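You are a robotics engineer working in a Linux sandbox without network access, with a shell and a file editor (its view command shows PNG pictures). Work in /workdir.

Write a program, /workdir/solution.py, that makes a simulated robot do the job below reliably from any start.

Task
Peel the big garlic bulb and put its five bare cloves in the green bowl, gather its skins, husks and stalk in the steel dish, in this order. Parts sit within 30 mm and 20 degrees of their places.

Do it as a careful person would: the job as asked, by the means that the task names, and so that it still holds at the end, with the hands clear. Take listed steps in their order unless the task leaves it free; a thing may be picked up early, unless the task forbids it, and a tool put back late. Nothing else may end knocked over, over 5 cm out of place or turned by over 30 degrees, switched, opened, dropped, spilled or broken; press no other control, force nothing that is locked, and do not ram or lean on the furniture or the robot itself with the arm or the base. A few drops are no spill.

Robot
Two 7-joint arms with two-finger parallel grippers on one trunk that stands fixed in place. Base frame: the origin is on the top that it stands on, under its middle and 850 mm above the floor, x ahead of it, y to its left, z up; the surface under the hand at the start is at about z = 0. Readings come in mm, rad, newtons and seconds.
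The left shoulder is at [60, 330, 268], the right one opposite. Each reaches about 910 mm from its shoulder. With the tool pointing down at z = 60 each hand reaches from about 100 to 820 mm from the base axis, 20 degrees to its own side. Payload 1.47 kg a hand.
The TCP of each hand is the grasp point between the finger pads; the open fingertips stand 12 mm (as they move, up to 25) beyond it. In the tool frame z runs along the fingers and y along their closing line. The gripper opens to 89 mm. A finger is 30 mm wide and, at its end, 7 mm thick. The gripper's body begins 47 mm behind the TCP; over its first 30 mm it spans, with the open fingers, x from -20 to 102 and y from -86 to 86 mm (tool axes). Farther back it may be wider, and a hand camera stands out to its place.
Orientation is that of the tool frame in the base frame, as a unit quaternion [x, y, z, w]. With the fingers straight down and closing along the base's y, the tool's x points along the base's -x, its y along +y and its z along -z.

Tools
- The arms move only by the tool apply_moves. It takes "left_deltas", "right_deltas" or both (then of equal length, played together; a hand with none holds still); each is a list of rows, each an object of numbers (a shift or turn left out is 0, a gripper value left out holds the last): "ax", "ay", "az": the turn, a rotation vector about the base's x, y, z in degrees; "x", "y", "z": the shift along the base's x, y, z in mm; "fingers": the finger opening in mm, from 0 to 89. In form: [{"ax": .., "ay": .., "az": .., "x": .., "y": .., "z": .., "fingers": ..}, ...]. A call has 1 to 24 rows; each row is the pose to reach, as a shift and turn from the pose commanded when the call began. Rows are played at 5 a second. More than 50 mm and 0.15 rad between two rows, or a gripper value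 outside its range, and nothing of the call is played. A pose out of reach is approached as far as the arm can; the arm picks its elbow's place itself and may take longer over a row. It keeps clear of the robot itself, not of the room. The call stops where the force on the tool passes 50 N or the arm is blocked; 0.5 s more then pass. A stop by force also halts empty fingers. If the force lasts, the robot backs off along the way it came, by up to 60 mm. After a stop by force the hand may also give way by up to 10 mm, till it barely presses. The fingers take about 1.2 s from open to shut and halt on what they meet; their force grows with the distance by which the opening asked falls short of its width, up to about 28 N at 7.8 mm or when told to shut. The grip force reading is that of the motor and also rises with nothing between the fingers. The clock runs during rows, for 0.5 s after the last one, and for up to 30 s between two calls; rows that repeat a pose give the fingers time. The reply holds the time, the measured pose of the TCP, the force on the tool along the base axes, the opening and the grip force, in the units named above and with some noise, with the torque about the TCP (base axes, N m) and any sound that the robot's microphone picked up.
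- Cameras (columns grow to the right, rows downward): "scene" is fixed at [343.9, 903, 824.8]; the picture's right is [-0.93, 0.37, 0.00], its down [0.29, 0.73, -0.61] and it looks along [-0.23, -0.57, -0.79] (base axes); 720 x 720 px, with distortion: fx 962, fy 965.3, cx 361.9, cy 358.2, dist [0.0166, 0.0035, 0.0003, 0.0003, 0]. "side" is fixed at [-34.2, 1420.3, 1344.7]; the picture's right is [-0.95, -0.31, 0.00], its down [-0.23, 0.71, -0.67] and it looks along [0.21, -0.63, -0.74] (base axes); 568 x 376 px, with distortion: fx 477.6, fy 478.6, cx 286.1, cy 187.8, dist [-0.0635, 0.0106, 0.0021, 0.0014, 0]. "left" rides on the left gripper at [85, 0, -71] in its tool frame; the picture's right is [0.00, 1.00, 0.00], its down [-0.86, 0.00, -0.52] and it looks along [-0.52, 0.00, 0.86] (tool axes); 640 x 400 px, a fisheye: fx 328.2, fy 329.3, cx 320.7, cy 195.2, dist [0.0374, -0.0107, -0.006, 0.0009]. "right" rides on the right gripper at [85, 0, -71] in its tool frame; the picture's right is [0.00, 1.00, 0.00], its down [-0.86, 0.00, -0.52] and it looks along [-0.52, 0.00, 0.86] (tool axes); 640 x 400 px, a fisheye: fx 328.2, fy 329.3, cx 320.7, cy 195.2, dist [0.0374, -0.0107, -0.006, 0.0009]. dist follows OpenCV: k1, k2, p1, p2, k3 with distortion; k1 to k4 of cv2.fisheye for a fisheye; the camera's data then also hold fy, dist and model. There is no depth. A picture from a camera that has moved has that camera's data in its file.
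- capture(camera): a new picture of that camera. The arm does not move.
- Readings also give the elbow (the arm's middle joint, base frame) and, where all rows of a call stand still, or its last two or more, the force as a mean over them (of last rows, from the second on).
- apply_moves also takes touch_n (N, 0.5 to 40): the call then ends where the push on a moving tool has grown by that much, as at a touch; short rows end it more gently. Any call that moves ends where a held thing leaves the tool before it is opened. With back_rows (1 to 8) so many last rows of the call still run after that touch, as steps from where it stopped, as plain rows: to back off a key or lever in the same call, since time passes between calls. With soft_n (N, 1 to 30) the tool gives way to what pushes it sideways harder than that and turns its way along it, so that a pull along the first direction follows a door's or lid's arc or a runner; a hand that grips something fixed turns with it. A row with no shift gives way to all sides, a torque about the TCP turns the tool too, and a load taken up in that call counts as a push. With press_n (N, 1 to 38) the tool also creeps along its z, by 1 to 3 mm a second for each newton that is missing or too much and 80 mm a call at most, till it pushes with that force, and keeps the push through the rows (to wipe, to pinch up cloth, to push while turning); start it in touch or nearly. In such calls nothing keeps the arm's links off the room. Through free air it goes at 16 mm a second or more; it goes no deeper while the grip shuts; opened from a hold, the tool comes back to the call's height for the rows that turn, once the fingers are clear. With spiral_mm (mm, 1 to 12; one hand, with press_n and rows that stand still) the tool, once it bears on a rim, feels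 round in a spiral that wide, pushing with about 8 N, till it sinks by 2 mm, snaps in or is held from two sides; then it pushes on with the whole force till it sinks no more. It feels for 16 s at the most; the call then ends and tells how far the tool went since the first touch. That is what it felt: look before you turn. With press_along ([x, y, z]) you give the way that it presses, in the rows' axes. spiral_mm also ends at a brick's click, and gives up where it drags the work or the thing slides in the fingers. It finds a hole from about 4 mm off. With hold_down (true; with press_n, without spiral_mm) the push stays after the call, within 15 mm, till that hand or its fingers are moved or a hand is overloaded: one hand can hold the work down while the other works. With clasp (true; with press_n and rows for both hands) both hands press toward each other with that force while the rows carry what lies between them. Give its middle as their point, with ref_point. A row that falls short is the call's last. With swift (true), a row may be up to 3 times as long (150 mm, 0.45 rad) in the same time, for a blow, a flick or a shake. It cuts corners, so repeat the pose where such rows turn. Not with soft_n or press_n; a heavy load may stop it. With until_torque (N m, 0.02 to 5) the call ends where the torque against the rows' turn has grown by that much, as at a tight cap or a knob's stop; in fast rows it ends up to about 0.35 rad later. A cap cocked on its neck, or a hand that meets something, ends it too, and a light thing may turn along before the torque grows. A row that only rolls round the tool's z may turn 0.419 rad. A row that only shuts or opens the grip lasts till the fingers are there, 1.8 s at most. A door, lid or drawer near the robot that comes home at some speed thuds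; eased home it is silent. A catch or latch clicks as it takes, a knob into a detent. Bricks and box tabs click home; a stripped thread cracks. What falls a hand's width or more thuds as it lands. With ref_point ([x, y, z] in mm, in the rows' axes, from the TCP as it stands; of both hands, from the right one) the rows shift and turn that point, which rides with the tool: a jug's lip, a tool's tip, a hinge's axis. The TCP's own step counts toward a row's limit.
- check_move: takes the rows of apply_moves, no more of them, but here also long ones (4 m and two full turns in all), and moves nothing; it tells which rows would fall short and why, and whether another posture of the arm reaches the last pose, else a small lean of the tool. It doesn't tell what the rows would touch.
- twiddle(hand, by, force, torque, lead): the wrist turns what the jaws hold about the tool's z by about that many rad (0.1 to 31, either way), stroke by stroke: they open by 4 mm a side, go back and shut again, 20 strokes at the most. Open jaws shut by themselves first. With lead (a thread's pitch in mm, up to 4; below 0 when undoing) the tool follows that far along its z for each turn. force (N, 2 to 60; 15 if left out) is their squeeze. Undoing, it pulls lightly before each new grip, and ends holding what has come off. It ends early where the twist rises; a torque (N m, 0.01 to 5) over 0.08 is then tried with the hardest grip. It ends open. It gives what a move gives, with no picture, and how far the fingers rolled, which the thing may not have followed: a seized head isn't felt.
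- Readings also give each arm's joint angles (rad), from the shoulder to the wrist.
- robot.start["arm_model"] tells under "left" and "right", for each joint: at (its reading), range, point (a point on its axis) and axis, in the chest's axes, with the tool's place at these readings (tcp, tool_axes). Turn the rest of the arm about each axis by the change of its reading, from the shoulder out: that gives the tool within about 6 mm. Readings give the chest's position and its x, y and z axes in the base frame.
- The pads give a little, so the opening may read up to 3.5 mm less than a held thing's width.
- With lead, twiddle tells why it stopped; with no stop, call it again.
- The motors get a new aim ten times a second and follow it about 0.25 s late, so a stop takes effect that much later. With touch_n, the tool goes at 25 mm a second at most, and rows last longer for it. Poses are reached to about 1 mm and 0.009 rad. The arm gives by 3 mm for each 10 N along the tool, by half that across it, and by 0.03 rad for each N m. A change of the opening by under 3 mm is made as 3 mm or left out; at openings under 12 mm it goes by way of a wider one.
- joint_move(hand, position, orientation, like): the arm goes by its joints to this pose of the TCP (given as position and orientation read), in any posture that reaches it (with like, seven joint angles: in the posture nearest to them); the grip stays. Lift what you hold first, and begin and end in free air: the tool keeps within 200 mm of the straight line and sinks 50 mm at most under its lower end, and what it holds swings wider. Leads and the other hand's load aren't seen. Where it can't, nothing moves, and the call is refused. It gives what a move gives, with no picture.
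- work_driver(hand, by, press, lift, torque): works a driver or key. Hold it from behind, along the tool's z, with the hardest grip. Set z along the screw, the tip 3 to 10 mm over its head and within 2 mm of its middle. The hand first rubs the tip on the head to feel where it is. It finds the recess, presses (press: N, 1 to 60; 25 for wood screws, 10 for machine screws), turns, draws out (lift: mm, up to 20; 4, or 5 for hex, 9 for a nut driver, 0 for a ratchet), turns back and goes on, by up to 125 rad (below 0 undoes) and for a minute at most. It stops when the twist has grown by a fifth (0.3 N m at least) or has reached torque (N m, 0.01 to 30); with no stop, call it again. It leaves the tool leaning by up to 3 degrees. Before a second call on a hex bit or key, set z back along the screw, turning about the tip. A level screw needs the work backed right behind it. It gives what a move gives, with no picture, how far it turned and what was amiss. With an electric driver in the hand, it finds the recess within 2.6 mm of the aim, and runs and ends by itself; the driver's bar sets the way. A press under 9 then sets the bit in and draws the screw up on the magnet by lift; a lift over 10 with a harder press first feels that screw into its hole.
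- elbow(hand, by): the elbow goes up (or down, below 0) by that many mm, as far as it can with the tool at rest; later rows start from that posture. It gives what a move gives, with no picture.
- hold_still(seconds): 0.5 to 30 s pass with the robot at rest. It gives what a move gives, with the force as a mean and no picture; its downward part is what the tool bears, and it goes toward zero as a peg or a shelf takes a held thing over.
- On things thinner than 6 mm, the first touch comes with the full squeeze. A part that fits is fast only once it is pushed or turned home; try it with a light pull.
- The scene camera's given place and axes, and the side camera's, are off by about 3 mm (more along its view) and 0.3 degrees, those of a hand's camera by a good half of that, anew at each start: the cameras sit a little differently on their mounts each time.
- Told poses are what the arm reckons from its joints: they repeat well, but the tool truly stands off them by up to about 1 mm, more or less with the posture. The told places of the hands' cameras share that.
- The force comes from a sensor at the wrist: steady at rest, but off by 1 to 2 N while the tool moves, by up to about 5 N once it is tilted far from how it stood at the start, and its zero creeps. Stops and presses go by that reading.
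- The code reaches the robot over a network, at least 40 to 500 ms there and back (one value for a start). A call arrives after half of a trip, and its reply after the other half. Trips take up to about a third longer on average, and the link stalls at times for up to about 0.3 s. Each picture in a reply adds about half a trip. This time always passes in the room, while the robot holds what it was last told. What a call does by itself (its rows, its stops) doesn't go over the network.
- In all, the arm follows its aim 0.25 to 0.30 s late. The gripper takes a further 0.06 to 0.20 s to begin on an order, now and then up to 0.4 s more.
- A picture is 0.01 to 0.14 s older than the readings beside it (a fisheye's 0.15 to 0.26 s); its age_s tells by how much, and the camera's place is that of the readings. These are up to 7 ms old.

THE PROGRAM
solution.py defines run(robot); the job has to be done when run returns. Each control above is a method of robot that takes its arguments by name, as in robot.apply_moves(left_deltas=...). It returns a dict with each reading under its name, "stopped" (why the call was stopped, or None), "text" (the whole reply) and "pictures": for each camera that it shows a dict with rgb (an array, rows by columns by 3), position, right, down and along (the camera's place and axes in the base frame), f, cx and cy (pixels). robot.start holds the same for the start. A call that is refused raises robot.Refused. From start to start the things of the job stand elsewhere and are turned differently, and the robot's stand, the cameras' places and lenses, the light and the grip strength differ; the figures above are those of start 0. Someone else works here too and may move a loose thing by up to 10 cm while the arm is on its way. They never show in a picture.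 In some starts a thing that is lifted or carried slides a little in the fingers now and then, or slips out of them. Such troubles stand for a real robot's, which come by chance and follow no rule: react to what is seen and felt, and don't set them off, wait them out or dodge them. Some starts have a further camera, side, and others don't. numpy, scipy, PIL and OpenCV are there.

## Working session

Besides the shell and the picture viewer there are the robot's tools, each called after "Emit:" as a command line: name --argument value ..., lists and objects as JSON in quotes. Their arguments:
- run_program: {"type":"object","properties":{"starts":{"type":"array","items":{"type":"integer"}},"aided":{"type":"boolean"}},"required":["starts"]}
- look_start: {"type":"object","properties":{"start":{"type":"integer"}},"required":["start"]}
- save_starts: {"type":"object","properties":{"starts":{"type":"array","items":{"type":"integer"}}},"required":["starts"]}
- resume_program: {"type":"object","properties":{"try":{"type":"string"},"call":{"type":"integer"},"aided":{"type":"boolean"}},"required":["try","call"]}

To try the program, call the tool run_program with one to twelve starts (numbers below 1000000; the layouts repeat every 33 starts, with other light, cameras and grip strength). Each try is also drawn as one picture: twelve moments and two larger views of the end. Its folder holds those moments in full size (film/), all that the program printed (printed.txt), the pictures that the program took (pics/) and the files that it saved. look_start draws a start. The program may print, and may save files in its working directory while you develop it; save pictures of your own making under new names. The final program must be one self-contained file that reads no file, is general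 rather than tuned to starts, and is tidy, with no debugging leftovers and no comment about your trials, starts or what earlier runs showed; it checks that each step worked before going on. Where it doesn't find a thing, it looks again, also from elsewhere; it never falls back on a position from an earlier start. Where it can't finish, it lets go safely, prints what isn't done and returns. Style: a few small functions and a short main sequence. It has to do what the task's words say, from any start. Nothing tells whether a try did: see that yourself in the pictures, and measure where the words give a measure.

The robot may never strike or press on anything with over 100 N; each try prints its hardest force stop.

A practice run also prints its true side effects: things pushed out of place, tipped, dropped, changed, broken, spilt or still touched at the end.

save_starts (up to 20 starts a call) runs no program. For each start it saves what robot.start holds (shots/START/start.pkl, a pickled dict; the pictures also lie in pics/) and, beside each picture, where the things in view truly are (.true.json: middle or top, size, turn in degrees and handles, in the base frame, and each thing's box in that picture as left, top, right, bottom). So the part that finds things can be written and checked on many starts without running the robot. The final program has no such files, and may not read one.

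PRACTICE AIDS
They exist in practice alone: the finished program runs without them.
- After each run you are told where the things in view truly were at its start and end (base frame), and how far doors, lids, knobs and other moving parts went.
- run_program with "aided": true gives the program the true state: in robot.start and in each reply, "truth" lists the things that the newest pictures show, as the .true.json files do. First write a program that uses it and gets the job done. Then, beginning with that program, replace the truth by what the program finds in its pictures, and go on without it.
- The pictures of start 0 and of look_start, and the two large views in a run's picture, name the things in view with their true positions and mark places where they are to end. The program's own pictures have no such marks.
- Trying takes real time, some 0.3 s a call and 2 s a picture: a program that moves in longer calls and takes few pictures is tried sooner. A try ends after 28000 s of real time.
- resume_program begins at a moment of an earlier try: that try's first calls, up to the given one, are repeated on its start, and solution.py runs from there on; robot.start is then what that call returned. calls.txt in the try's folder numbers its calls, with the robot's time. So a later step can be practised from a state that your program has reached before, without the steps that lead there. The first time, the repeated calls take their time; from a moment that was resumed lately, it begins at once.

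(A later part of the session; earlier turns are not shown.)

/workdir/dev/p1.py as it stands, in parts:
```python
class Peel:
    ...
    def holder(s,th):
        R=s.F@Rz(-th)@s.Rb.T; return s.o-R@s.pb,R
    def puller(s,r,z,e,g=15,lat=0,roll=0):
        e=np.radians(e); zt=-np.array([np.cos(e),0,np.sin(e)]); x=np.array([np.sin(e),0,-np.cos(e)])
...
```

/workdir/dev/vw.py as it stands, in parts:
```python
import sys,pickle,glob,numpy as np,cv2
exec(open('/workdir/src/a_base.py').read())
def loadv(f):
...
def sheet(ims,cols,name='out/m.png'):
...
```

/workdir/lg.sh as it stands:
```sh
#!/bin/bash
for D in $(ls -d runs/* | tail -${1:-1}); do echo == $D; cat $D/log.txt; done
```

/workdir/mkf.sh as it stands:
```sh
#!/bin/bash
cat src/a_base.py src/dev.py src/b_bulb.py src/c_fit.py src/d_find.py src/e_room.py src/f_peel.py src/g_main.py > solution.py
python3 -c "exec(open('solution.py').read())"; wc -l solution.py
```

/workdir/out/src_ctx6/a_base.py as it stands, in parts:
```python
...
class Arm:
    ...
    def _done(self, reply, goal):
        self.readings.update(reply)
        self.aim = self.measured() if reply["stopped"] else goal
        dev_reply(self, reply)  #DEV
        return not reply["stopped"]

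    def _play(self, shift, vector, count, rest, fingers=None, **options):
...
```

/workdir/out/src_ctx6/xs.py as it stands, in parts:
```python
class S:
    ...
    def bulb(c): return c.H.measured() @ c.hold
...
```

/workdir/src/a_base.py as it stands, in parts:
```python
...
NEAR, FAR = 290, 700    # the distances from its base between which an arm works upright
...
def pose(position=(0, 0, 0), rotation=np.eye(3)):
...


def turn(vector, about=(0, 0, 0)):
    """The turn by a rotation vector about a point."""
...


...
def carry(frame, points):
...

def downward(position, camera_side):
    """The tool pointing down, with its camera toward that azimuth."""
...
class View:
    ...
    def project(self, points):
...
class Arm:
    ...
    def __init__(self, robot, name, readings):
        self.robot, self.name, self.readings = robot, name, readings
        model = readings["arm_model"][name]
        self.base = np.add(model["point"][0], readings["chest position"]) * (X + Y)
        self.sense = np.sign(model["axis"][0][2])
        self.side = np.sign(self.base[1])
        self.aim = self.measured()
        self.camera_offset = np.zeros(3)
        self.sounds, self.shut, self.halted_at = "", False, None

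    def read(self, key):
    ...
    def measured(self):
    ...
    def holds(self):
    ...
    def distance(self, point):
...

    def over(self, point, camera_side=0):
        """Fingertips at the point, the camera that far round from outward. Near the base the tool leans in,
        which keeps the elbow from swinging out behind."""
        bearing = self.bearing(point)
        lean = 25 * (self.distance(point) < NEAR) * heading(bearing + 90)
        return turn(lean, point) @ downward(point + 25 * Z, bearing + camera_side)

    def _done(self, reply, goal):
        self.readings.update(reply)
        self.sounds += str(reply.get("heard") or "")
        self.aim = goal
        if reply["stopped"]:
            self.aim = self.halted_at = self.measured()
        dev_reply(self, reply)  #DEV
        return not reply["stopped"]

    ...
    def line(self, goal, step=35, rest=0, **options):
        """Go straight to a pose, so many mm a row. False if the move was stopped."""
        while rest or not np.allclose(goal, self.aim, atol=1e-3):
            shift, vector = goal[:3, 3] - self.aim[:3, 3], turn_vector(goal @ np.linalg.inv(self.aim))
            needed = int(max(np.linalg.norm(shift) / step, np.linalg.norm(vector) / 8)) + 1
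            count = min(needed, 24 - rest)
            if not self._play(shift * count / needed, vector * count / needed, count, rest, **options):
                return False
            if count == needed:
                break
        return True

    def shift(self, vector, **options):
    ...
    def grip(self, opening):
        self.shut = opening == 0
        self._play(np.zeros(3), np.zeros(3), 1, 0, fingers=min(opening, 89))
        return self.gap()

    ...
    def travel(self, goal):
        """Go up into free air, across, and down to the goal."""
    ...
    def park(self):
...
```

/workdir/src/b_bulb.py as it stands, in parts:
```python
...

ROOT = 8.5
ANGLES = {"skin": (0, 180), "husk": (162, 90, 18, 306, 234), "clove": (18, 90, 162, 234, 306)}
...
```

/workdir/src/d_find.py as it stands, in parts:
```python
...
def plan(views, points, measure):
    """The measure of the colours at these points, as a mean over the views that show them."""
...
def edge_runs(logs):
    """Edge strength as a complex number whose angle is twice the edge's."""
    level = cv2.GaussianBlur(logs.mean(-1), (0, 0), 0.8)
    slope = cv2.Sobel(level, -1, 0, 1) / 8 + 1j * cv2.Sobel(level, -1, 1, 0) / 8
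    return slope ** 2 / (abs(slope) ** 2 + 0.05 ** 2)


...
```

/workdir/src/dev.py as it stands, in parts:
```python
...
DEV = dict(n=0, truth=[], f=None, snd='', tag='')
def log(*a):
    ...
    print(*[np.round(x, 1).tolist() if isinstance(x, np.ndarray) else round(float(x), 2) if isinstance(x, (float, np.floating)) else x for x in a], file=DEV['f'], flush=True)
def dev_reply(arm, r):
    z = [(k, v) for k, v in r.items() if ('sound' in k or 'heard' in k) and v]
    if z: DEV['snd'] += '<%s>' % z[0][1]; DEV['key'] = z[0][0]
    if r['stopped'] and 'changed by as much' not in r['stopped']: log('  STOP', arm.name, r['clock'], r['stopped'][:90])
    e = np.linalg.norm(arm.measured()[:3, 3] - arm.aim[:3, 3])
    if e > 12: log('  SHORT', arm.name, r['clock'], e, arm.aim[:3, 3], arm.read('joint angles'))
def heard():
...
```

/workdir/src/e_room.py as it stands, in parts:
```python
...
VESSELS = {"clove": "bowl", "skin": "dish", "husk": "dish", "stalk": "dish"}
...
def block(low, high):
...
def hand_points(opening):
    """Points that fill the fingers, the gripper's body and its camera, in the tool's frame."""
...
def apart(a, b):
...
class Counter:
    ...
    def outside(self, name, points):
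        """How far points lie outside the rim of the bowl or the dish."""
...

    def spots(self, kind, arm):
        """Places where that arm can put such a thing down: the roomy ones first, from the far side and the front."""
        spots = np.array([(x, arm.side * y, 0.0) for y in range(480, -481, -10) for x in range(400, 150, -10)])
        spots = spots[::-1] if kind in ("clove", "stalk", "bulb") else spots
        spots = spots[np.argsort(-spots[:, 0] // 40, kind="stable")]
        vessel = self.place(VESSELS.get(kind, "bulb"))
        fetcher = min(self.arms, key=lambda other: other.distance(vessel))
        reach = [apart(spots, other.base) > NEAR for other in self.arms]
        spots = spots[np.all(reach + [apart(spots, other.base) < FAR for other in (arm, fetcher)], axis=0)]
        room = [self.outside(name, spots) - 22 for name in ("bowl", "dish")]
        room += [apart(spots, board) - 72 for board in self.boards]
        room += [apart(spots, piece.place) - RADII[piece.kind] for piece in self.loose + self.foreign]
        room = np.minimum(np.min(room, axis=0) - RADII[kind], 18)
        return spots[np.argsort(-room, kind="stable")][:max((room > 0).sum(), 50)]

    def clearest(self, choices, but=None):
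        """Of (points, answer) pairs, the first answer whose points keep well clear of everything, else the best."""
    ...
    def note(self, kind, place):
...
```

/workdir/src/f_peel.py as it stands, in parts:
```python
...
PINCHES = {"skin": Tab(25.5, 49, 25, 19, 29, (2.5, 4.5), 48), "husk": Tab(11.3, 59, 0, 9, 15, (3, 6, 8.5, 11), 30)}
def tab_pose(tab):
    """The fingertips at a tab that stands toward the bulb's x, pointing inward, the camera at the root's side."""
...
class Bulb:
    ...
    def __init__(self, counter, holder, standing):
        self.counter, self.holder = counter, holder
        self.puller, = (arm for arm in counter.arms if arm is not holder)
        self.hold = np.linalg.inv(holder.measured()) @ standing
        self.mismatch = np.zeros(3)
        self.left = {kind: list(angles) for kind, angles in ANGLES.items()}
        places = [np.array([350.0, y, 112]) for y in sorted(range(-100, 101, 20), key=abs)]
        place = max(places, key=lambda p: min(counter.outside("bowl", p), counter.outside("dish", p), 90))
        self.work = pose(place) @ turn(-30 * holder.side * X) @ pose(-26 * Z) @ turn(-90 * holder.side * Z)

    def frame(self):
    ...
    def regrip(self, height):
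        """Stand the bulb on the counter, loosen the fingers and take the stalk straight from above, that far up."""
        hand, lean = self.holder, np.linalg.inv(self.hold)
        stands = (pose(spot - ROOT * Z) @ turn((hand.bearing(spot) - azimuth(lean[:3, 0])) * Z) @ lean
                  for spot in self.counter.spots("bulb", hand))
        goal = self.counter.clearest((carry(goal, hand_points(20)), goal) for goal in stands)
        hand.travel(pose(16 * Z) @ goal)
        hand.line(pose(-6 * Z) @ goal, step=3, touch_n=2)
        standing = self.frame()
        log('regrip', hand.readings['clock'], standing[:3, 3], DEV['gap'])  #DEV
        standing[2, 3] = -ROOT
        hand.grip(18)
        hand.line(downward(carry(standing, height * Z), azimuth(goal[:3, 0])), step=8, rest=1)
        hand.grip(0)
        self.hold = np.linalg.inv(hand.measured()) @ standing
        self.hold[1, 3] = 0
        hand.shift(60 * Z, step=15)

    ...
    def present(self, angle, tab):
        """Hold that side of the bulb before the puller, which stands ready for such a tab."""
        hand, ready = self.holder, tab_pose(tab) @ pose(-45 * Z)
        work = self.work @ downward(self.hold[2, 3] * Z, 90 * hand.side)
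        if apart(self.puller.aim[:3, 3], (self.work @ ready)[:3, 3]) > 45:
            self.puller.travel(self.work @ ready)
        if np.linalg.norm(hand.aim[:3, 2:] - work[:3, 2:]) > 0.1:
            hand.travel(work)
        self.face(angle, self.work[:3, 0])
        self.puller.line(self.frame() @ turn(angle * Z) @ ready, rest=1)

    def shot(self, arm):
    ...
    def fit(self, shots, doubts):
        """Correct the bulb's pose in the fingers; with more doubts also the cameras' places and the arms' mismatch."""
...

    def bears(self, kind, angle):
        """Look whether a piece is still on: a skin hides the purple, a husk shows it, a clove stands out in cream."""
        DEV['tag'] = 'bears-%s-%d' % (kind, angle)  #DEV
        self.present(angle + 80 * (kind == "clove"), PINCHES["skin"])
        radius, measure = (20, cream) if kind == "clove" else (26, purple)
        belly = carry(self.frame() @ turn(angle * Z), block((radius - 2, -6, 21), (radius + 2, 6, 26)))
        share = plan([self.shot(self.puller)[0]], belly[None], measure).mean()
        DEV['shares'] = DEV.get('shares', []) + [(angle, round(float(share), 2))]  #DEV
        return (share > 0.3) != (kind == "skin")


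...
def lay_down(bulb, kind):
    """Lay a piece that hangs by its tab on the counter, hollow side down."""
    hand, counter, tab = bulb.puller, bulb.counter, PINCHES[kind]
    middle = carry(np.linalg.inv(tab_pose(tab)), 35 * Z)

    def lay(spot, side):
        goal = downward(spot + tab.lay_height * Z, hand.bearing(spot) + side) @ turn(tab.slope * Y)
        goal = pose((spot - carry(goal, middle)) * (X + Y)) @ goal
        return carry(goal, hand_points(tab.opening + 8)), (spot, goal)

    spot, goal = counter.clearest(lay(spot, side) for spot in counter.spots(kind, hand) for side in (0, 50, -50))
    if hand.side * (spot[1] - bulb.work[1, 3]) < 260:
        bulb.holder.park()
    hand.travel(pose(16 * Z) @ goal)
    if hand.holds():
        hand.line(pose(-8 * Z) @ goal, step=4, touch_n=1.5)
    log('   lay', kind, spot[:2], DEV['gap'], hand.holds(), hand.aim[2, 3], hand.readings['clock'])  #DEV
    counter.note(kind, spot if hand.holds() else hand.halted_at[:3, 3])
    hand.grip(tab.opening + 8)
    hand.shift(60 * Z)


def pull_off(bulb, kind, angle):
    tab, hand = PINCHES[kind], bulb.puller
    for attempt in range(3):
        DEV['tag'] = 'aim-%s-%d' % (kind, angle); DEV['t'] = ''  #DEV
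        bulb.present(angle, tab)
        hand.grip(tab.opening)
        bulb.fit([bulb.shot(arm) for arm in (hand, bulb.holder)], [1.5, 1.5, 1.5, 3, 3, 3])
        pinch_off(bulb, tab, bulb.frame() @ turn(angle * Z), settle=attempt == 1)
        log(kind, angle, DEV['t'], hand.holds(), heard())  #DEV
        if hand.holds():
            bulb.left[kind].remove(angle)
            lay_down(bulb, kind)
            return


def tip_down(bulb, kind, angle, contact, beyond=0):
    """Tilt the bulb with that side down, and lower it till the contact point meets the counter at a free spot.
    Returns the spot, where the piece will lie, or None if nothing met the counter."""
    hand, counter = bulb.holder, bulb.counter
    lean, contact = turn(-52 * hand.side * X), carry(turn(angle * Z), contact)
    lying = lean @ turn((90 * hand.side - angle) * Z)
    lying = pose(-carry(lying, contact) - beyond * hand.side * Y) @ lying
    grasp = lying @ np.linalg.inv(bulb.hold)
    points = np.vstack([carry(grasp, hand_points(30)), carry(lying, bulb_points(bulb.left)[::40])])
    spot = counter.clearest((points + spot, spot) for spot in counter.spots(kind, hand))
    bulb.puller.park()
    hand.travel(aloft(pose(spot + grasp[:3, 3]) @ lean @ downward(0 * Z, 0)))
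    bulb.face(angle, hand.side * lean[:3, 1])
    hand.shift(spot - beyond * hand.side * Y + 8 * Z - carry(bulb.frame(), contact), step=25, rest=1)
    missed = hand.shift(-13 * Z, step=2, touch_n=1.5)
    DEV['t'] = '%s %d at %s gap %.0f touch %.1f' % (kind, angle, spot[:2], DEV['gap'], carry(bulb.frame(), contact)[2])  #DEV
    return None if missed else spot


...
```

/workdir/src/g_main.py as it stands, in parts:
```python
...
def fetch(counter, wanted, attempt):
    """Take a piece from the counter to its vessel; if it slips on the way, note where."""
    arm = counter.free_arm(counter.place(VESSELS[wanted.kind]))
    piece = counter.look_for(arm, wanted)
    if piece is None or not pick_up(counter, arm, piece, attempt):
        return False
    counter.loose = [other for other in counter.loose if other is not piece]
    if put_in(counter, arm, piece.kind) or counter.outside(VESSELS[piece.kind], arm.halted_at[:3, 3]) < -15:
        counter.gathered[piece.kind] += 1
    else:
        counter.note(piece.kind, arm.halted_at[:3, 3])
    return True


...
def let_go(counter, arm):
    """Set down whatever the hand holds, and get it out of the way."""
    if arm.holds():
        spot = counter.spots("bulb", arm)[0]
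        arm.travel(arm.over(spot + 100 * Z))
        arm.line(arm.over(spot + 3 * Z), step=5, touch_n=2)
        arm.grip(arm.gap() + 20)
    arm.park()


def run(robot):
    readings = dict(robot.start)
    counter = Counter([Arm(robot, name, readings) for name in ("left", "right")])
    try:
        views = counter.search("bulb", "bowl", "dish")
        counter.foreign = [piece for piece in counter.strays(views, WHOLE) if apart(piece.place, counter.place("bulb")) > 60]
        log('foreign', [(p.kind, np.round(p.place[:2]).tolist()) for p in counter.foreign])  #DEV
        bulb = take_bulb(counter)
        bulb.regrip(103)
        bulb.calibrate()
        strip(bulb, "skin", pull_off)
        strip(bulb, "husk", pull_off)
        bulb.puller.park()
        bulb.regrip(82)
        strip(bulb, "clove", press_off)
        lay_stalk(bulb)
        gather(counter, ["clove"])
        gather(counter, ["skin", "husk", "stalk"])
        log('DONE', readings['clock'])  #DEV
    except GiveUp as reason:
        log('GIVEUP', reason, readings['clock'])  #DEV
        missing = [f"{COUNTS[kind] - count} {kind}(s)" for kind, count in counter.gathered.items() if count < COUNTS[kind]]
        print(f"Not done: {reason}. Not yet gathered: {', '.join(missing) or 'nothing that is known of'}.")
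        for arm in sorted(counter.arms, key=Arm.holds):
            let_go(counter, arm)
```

```bash
cd /workdir; cat > dev/rep.py <<'E'
def rep(f,*pairs):
    p='/workdir/src/'+f; s=open(p).read()
    for a,b in zip(pairs[::2],pairs[1::2]):
        assert s.count(a)==1,(f,s.count(a),a); s=s.replace(a,b)
    open(p,'w').write(s)
E
python3 - <<'E'
exec(open('/workdir/dev/rep.py').read())
rep('b_bulb.py','ROOT = 8.5','ROOT = 8')
rep('a_base.py','self.sounds, self.shut, self.halted_at = "", False, None','self.sounds, self.shut, self.lost_at = "", False, None',
'''        self.aim = goal
        if reply["stopped"]:
            self.aim = self.halted_at = self.measured()
''','''        self.aim = self.measured() if reply["stopped"] else goal
        if self.lost_at is None and (not self.holds() or "left the tool" in str(reply["stopped"])):
            self.lost_at = self.read("position")
''','        self.shut = opening == 0\n','        self.shut, self.lost_at = opening == 0, None\n')
rep('e_room.py','''    def spots(self, kind, arm):
        """Places where that arm can put such a thing down: the roomy ones first, from the far side and the front."""
        spots = np.array([(x, arm.side * y, 0.0) for y in range(480, -481, -10) for x in range(400, 150, -10)])
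        spots = spots[::-1] if kind in ("clove", "stalk", "bulb") else spots
        spots = spots[np.argsort(-spots[:, 0] // 40, kind="stable")]
''','''    def spots(self, kind, arm, toward):
        """Places where that arm can put such a thing down: the roomy ones first, and of those the nearest to a point."""
        spots = np.array([(x, y, 0.0) for y in range(-480, 481, 10) for x in range(160, 401, 10)])
        spots = spots[np.argsort(apart(spots, np.array(toward)))]
''')
rep('f_peel.py','self.counter.spots("bulb", hand))','self.counter.spots("bulb", hand, (350, 150 * hand.side, 0)))',
'counter.spots(kind, hand) for side','counter.spots(kind, hand, bulb.aside) for side',
'for spot in counter.spots(kind, hand))','for spot in counter.spots(kind, hand, bulb.aside))',
'''        self.mismatch = np.zeros(3)
''','''        self.mismatch = np.zeros(3)
        self.aside = (400, 2000 * self.puller.side, 0)
''',
'''        hand, ready = self.holder, tab_pose(tab) @ pose(-45 * Z)
        work = self.work @ downward(self.hold[2, 3] * Z, 90 * hand.side)
        if apart(self.puller.aim[:3, 3], (self.work @ ready)[:3, 3]) > 45:
            self.puller.travel(self.work @ ready)
        if np.linalg.norm(hand.aim[:3, 2:] - work[:3, 2:]) > 0.1:
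            hand.travel(work)
''','''        ready = tab_pose(tab) @ pose(-45 * Z)
        posts = {self.holder: downward(self.hold[2, 3] * Z, 90 * self.holder.side), self.puller: ready}
        for arm in sorted(posts, key=lambda arm: arm.aim[2, 3]):
            away = np.linalg.inv(self.work @ posts[arm]) @ arm.aim
            if np.linalg.norm(away[:3, 3]) > (8 if arm is self.holder else 45) or away[2, 2] < 0.88:
                arm.travel(self.work @ posts[arm])
''','hand.halted_at[:3, 3]','hand.lost_at')
rep('g_main.py','counter.outside(VESSELS[piece.kind], arm.halted_at[:3, 3])','counter.outside(VESSELS[piece.kind], arm.lost_at)','counter.note(piece.kind, arm.halted_at[:3, 3])','counter.note(piece.kind, arm.lost_at)',
'counter.spots("bulb", arm)[0]','counter.spots("bulb", arm, arm.read("position"))[0]')
E
./mkf.sh
```

```text
1095 solution.py
```

Emit:
run_program --starts '[9]' --aided true

```text
start 9: the program ran to its end; ended at 934 s after 565 calls; force stops 0; side effects: none; picture: runs/081_start9/film.png
truly, at the start (base frame, mm): bowl middle [217.0, -211.0, 34.0], turned -115.0 degrees; steel dish middle [254.0, 211.0, 30.0], turned 60.0 degrees; purple garlic husk middle [239.0, -25.0, 38.0], turned -78.0 degrees; purple garlic husk middle [245.0, -8.0, 38.0], turned -78.0 degrees; purple garlic husk middle [233.0, 6.0, 38.0], turned -78.0 degrees; purple garlic husk middle [212.0, -2.0, 38.0], turned -78.0 degrees; purple garlic husk middle [217.0, -27.0, 38.0], turned -78.0 degrees; big garlic skin middle [232.0, -27.0, 32.0], turned -78.0 degrees; big garlic skin middle [226.0, 4.0, 32.0], turned -78.0 degrees; big garlic stalk middle [229.0, -11.0, 52.0], turned -78.0 degrees; little garlic board middle [229.0, -11.0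, 4.0], turned -78.0 degrees
truly, at the end (base frame, mm): bowl middle [217.0, -211.0, 34.0], turned -115.0 degrees; big garlic clove middle [382.0, -4.0, 11.0], turned -114.0 degrees; big garlic clove middle [339.0, -51.0, 10.0], turned -179.0 degrees; big garlic clove middle [397.0, -63.0, 11.0], turned 98.0 degrees; big garlic clove middle [362.0, -107.0, 10.0], turned 45.0 degrees; big garlic clove middle [406.0, -161.0, 9.0], turned -23.0 degrees; steel dish middle [254.0, 211.0, 30.0], turned 60.0 degrees; purple garlic husk middle [400.0, 161.0, 11.0], turned -107.0 degrees; purple garlic husk middle [399.0, 340.0, 10.0], turned -90.0 degrees; purple garlic husk middle [370.0, 408.0, 11.0], turned -92.0 degrees; purple garlic husk middle [337.0, 49.0, 13.0], turned 47.0 degrees; purple garlic husk middle [398.0, 91.0, 13.0], turned 101.0 degrees; big garlic skin middle [403.0, 482.0, 15.0], turned -157.0 degrees; big garlic skin middle [295.0, 469.0, 15.0], turned 35.0 degrees; big garlic stalk middle [311.0, -99.0, 44.0], turned -102.0 degrees
solution.py:475: RuntimeWarning: invalid value encountered in divide
  return slope ** 2 / (abs(slope) ** 2 + 0.05 ** 2)
Not done: a clove doesn't come off. Not yet gathered: 5 clove(s), 2 skin(s), 5 husk(s), 1 stalk(s).
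```

```bash
cd /workdir; ./lg.sh 1 | cut -c1-220
```

```text
== runs/081_start9
search {'bulb': [232.0, -10.0], 'bowl': [220.0, -210.0], 'dish': [256.0, 212.0]}
foreign []
bulb [230.6, -10.4] -72.0 true ([229.0, -11.0, 52.0], -78.0)
regrip 54.6 [360.4, -150.3, -7.7] 20.0
   fit [1.1, -0.1, 0.2, -0.0, 0.5, -6.2, -0.9, -2.4, 1.3, -0.6, 1.0, 1.5, -1.9, 0.2, -0.1] 0.41
   fit [-0.0, 0.0, -0.2, 0.1, -0.1, -1.0] 0.43
skin 0  | g18.5 O-0.3 O-0.2 True <pop>
   lay skin [400.0, 480.0] 20.0 True 49.5 119.6
   fit [-0.0, -0.2, 0.1, -0.1, 0.3, -0.7] 0.42
skin 180  | g18.5pop O-0.2 O-0.2 True <pop>
  SHORT left 150.3 34.34 [288.9, 467.4, 64.0] [0.2, -1.5, -1.3, 3.2, -1.6, 1.1, 0.8]
  SHORT left 151.2 58.43 [288.9, 467.4, 40.0] [0.2, -1.5, -1.3, 3.2, -1.6, 1.1, 0.8]
   lay skin [310.0, 480.0] 20.0 True 40.0 151.2
  SHORT left 152.6 58.43 [288.9, 467.4, 40.0] [0.2, -1.5, -1.3, 3.2, -1.6, 1.1, 0.8]
  SHORT left 153.8 57.94 [288.9, 467.4, 100.0] [0.2, -1.6, -0.9, 3.1, -1.2, 1.3, 0.8]
  SHORT left 155.2 58.53 [288.9, 467.4, 200.0] [0.4, -1.5, -0.6, 2.8, -0.9, 1.4, 0.8]
inspect skin [(0, 0.79), (180, 0.82)] []
   fit [-0.3, -0.5, 0.4, -0.0, -0.1, -0.9] 0.28
husk 162  | g8.8 O2.2 D1.6 D3.8 D5.0 D6.5 False <pop>
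   fit [-0.4, 0.7, -0.6, -2.5, -3.9, -1.2] 0.23
husk 162  | g8.8 O-0.2 O0.0 True 
   lay husk [370.0, 410.0] 20.0 True 30.1 207.7
   fit [-0.3, 0.1, 0.7, -0.4, -1.1, 0.3] 0.31
husk 90  | g8.8 O2.4 | g8.8pop O0.2 O0.2 True <pop>
   lay husk [400.0, 340.0] 12.69 True 30.0 244.3
   fit [0.3, 0.6, -0.4, -0.8, 0.1, 0.9] 0.33
husk 18  | g8.8 O1.6 | g8.8pop O0.2 O-0.0 True <pop>
   lay husk [400.0, 160.0] 12.51 True 32.0 289.1
   fit [0.7, -0.5, 0.6, 0.5, 0.6, -1.0] 0.33
husk 306  | g8.8 O-0.2 O-0.3 True <pop>
   lay husk [400.0, 90.0] 11.58 True 31.7 327.3
   fit [-0.6, 0.2, -0.3, -0.3, -0.3, -0.6] 0.3
husk 234  | g8.8 O2.4 | g8.8pop O0.2 O0.1 True <pop>
   lay husk [340.0, 50.0] 20.0 True 31.1 371.2
inspect husk [(162, 0.0), (90, 0.0), (18, 0.0), (306, 0.0), (234, 0.0)] []
regrip 413.3 [359.2, -149.8, -7.7] 20.0
clove 18 at [380.   0.] gap 11 touch -0.9 2.1 4.1 -1.0pop <pop> 436.7
clove 90 at [340. -50.] gap 14 touch 1.8 2.2 -0.9pop <pop> 452.2
clove 162 at [400. -60.] gap 17 touch 1.9 1.7 4.2 -0.6pop <pop> 469.5
clove 234 at [ 370. -110.] gap 12 touch 0.6 1.5 3.8 -1.0pop <pop> 489.6
clove 306 at [ 400. -160.] gap 13 touch -0.6 1.9 -1.0pop <pop> 509.5
inspect clove [(18, 0.41), (90, 0.5), (162, 0.52), (234, 0.5), (306, 0.36)] [18, 90, 162, 234, 306]
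clove 18 at [ 360. -210.] gap 14 touch -4.5 2.3 4.4 7.0 10.0 12.1 14.0 17.0 17.3  569.8
clove 90 at [ 380. -270.] gap 14 touch -3.2 1.9 4.9 7.3 9.1 10.4 10.9 13.2 13.5  592.6
clove 162 at [ 400. -330.] gap 17 touch -4.3  603.5
clove 234 at [ 350. -320.] gap 12 touch -5.1  616.6
clove 306 at [ 350. -320.] gap 14 touch -3.4 3.3 6.0 7.8 9.1 9.2 9.2 9.9 9.7  643.9
inspect clove [(18, 0.33), (90, 0.5), (162, 0.56), (234, 0.5), (306, 0.42)] [18, 90, 162, 234, 306]
clove 18 at [ 380. -380.] gap 14 touch -4.8  693.2
clove 90 at [ 380. -380.] gap 15 touch -2.2 2.7 5.5 7.7 10.3 12.2 12.9 14.7 17.0  716.3
clove 162 at [ 340. -430.] gap 14 touch -3.0 3.2 6.1 8.3 10.9 12.3 12.9 13.4 12.4  740.4
clove 234 at [ 400. -440.] gap 18 touch -5.1  753.4
clove 306 at [ 400. -440.] gap 15 touch -2.4 2.3 5.3 7.2 8.8 10.9 10.7 11.7 12.6  780.4
inspect clove [(18, 0.34), (90, 0.5), (162, 0.55), (234, 0.5), (306, 0.42)] [18, 90, 162, 234, 306]
clove 18 at [170.  60.] gap 10 touch -4.5  828.2
clove 90 at [170.  60.] gap 10 touch -4.1  838.2
clove 162 at [170.  60.] gap 10 touch -5.3  851.6
joint_move refused right [170.6, 26.0, 200.0] [0.0, 0.8, -0.6] [171.7, 26.2, 200.0] it found no way there; nothing moved
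clove 234 at [170.  60.] gap 10 touch -4.8  866.4
joint_move refused right [170.8, 25.3, 200.0] [0.0, 0.8, -0.6] [174.3, 24.0, 200.0] it found no way there; nothing moved
clove 306 at [170.  60.] gap 10 touch -5.1  882.5
joint_move refused right [350.0, -28.0, 200.0] [0.0, 0.5, -0.9] [172.7, 22.7, 200.0] it found no way there; nothing moved
inspect clove [(18, 0.25), (90, 0.4), (162, 0.53), (234, 0.25), (306, 0.01)] [90, 162]
GIVEUP a clove doesn't come off 914.2
```

```bash
cd /workdir; cat > dev/h5.py <<'E'
exec(open('/workdir/dev/vw.py').read()); DEV={}
for f in ('b_bulb','c_fit','d_find','e_room'): exec(open('/workdir/src/%s.py'%f).read())
run,pat=sys.argv[1:3]; ims=[]
for f in sorted(glob.glob('runs/%s/v/*.pkl'%run)):
    d=loadv(f)
    if not d['tag'].startswith(pat): continue
    e=d['extra']; T=pose(e['mismatch'])@d[e['holder']]@e['hold']; a=int(d['tag'].split('-')[-1]); v=d['view']; im=v.rgb.copy()
    r=20 if 'clove' in pat else 26
    for p in v.project(carry(T@turn(a*Z),block((r-2,-6,21),(r+2,6,26)))): cv2.circle(im,(int(p[0]),int(p[1])),1,(255,0,0),-1)
    ims.append(cv2.convertScaleAbs(im[40:300,180:460],alpha=1.5))
sheet(ims[:int(sys.argv[3])],5)
E
python3 dev/h5.py 081_start9 bears-clove 5
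```

```text
(no output)
```

View /workdir/out/m.png

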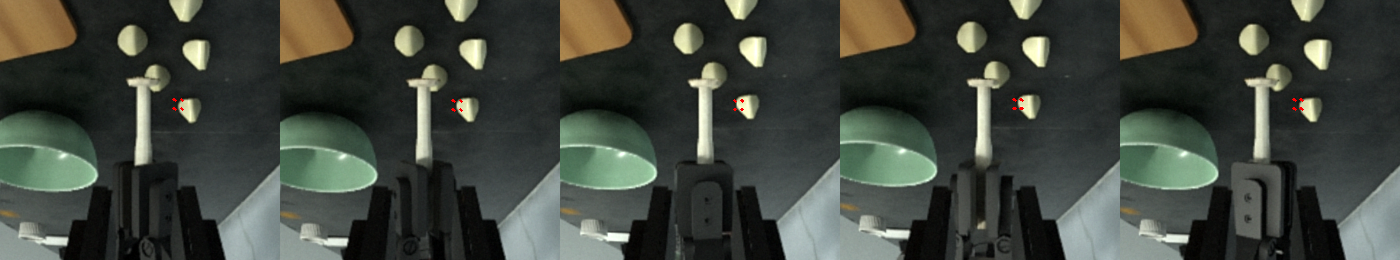

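```bash
cd /workdir; python3 - <<'E'
exec(open('/workdir/dev/rep.py').read())
rep('a_base.py','''    def over(self, point''','''    def reaches(self, goal):
        return NEAR - 15 < self.distance(carry(goal, -280 * Z)) < FAR + 50

    def over(self, point''',
'''        self.aim = self.measured() if reply["stopped"] else goal
''','''        arrived = not reply["stopped"] and np.linalg.norm(self.read("position") - goal[:3, 3]) < 12
        dev_reply(self, reply, goal)  #DEV
        self.aim = goal if arrived else self.measured()
''','''        dev_reply(self, reply)  #DEV
        return not reply["stopped"]''','''        return arrived''','False if the move was stopped.','False if the move was stopped or fell short.')
rep('dev.py','def dev_reply(arm, r):','def dev_reply(arm, r, goal):',"e = np.linalg.norm(arm.measured()[:3, 3] - arm.aim[:3, 3])\n    if e > 12: log('  SHORT', arm.name, r['clock'], e, arm.aim[:3, 3], arm.read('joint angles'))","e = np.linalg.norm(arm.measured()[:3, 3] - goal[:3, 3])\n    if e > 6 and not r['stopped']: log('  SHORT', arm.name, r['clock'], e, goal[:3, 3], arm.read('joint angles'))\n    DEV['elbow'] = min(DEV.get('elbow', 99), arm.read('elbow')[0])")
rep('d_find.py','''    level = cv2.GaussianBlur(logs.mean(-1), (0, 0), 0.8)
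    slope = cv2.Sobel(level, -1, 0, 1) / 8 + 1j * cv2.Sobel(level, -1, 1, 0) / 8
    return slope ** 2 / (abs(slope) ** 2 + 0.05 ** 2)''','''    level = cv2.GaussianBlur(logs.mean(-1), (0, 0), 0.8)
    slope = cv2.Sobel(level, -1, 0, 1) / 8 + 1j * cv2.Sobel(level, -1, 1, 0) / 8
    return slope ** 2 * (abs(slope) ** 2 + 0.05 ** 2) ** -1''')
rep('f_peel.py','''        DEV['tag'] = 'bears-%s-%d' % (kind, angle)  #DEV
        self.present(angle + 80 * (kind == "clove"), PINCHES["skin"])
        radius, measure = (20, cream) if kind == "clove" else (26, purple)
        belly = carry(self.frame() @ turn(angle * Z), block((radius - 2, -6, 21), (radius + 2, 6, 26)))
        share = plan([self.shot(self.puller)[0]], belly[None], measure).mean()
        DEV['shares'] = DEV.get('shares', []) + [(angle, round(float(share), 2))]  #DEV
        return (share > 0.3) != (kind == "skin")
''','''        def shows(measure, radius, aside=0):
            self.present(angle + aside, PINCHES["skin"])
            belly = carry(self.frame() @ turn(angle * Z), np.mgrid[radius - 3:radius + 4, -6:7:2, 20:28].reshape(3, -1).T)
            share = plan([self.shot(self.puller)[0]], belly[None], measure).mean()
            DEV['shares'] = DEV.get('shares', []) + [(angle, round(float(share), 2))]  #DEV
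            return share > 0.3

        DEV['tag'] = 'bears-%s-%d' % (kind, angle)  #DEV
        if kind == "clove":
            return all(shows(cream, 18, aside) for aside in (80, -80, 30))
        return shows(purple, 24) == (kind == "husk")
''',
'''        goal = pose((spot - carry(goal, middle)) * (X + Y)) @ goal
        return carry(goal, hand_points(tab.opening + 8)), (spot, goal)

    spot, goal = counter.clearest(lay(spot, side) for spot in counter.spots(kind, hand, bulb.aside) for side in (0, 50, -50))
''','''        return spot, pose((spot - carry(goal, middle)) * (X + Y)) @ goal

    points = hand_points(tab.opening + 8)
    lays = (lay(spot, side) for spot in counter.spots(kind, hand, bulb.aside) for side in (0, 50, -50, 100, -100))
    spot, goal = counter.clearest((carry(goal, points), (spot, goal)) for spot, goal in lays if hand.reaches(goal))
''',
'''    spot = counter.clearest((points + spot, spot) for spot in counter.spots(kind, hand, bulb.aside))
''','''    spots = (spot for spot in counter.spots(kind, hand, bulb.aside) if hand.reaches(pose(spot) @ grasp))
    spot = counter.clearest((points + spot, spot) for spot in spots)
''','missed = hand.shift(-13 * Z, step=2, touch_n=1.5)','missed = hand.shift(-11.5 * Z, step=2, touch_n=1.5)',
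'''    def bears(self''','''    def sight(self, angle, tab):
        """Present that side, and see how the bulb sits in the fingers now."""
        self.present(angle, tab)
        self.fit([self.shot(arm) for arm in (self.puller, self.holder)], [1.5, 1.5, 1.5, 3, 3, 3])

    def bears(self''',
'''        bulb.present(angle, tab)
        hand.grip(tab.opening)
        bulb.fit([bulb.shot(arm) for arm in (hand, bulb.holder)], [1.5, 1.5, 1.5, 3, 3, 3])
''','''        bulb.sight(angle, tab)
        hand.grip(tab.opening)
''','''        hand, lean = self.holder, np.linalg.inv(self.hold)
''','''        hand, lean = self.holder, np.linalg.inv(self.hold)
        self.puller.park()
''')
rep('g_main.py','''        bulb.puller.park()
        bulb.regrip(82)
''','''        bulb.regrip(82)
        bulb.sight(0, PINCHES["skin"])
''',"log('DONE', readings['clock'])","log('DONE', readings['clock'], 'elbow', DEV['elbow'])")
E
./mkf.sh
```

```text
1111 solution.py
```

Emit:
run_program --starts '[9,24]' --aided true

```text
start 9: the program ran to its end; ended at 1809 s after 1021 calls; force stops 6, the hardest at 50 N; side effects: none; picture: runs/082_start9/film.png
truly, at the start (base frame, mm): bowl middle [217.0, -211.0, 34.0], turned -115.0 degrees; steel dish middle [254.0, 211.0, 30.0], turned 60.0 degrees; purple garlic husk middle [239.0, -25.0, 38.0], turned -78.0 degrees; purple garlic husk middle [245.0, -8.0, 38.0], turned -78.0 degrees; purple garlic husk middle [233.0, 6.0, 38.0], turned -78.0 degrees; purple garlic husk middle [212.0, -2.0, 38.0], turned -78.0 degrees; purple garlic husk middle [217.0, -27.0, 38.0], turned -78.0 degrees; big garlic skin middle [232.0, -27.0, 32.0], turned -78.0 degrees; big garlic skin middle [226.0, 4.0, 32.0], turned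 -78.0 degrees; big garlic stalk middle [229.0, -11.0, 52.0], turned -78.0 degrees; little garlic board middle [229.0, -11.0, 4.0], turned -78.0 degrees
truly, at the end (base frame, mm): bowl middle [217.0, -211.0, 34.0], turned -115.0 degrees; big garlic clove middle [206.0, -236.0, 14.0], turned 108.0 degrees; big garlic clove middle [240.0, -208.0, 11.0], turned -66.0 degrees; big garlic clove middle [197.0, -213.0, 15.0], turned 104.0 degrees; big garlic clove middle [221.0, -229.0, 13.0], turned -25.0 degrees; big garlic clove middle [215.0, -204.0, 16.0], turned -69.0 degrees; steel dish middle [254.0, 211.0, 30.0], turned 60.0 degrees; purple garlic husk middle [237.0, 196.0, 29.0], turned -133.0 degrees; purple garlic husk middle [198.0, 178.0, 14.0], turned 4.0 degrees; purple garlic husk middle [287.0, 185.0, 15.0], turned 12.0 degrees; purple garlic husk middle [227.0, 170.0, 8.0], turned -108.0 degrees; purple garlic husk middle [203.0, 236.0, 16.0], turned 155.0 degrees; big garlic skin middle [237.0, 225.0, 19.0], turned -20.0 degrees; big garlic skin middle [267.0, 268.0, 25.0], turned 145.0 degrees; big garlic stalk middle [249.0, 273.0, 11.0], turned 104.0 degrees; little garlic board middle [229.0, -11.0, 4.0], turned -78.0 degrees

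start 24: the program ran to its end; ended at 1345 s after 799 calls; force stops 2, the hardest at 50 N; side effects: none; picture: runs/082_start24/film.png
truly, at the start (base frame, mm): bowl middle [296.0, 290.0, 34.0], turned -18.0 degrees; steel dish middle [228.0, -170.0, 30.0], turned 156.0 degrees; purple garlic husk middle [224.0, 121.0, 38.0], turned 88.0 degrees; purple garlic husk middle [213.0, 106.0, 38.0], turned 88.0 degrees; purple garlic husk middle [222.0, 89.0, 38.0], turned 88.0 degrees; purple garlic husk middle [244.0, 91.0, 38.0], turned 88.0 degrees; purple garlic husk middle [245.0, 117.0, 38.0], turned 88.0 degrees; big garlic skin middle [230.0, 121.0, 32.0], turned 88.0 degrees; big garlic skin middle [229.0, 89.0, 32.0], turned 88.0 degrees; big garlic stalk middle [230.0, 105.0, 52.0], turned 88.0 degrees; little garlic board middle [230.0, 105.0, 4.0], turned 88.0 degrees
truly, at the end (base frame, mm): bowl middle [296.0, 290.0, 34.0], turned -18.0 degrees; big garlic clove middle [279.0, 278.0, 10.0], turned 50.0 degrees; big garlic clove middle [323.0, 289.0, 13.0], turned 60.0 degrees; big garlic clove middle [280.0, 324.0, 16.0], turned 20.0 degrees; big garlic clove middle [291.0, 300.0, 14.0], turned -139.0 degrees; big garlic clove middle [302.0, 266.0, 9.0], turned 125.0 degrees; steel dish middle [228.0, -170.0, 30.0], turned 156.0 degrees; purple garlic husk middle [159.0, -186.0, 15.0], turned 5.0 degrees; purple garlic husk middle [294.0, -143.0, 10.0], turned -68.0 degrees; purple garlic husk middle [266.0, -216.0, 15.0], turned 81.0 degrees; purple garlic husk middle [191.0, -214.0, 14.0], turned 68.0 degrees; purple garlic husk middle [239.0, -166.0, 17.0], turned 32.0 degrees; big garlic skin middle [222.0,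 -183.0, 17.0], turned -2.0 degrees; big garlic skin middle [250.0, -149.0, 25.0], turned -135.0 degrees; big garlic stalk middle [274.0, -167.0, 12.0], turned -79.0 degrees; garlic bulb middle [117.0, -664.0, 27.0], turned 64.0 degrees
truly, parts that move: right pantry cupboard door turns from 0 (shut) to 90 (open) degrees: 0 at the start, 0 to 0 on the way, 0 at the end
```

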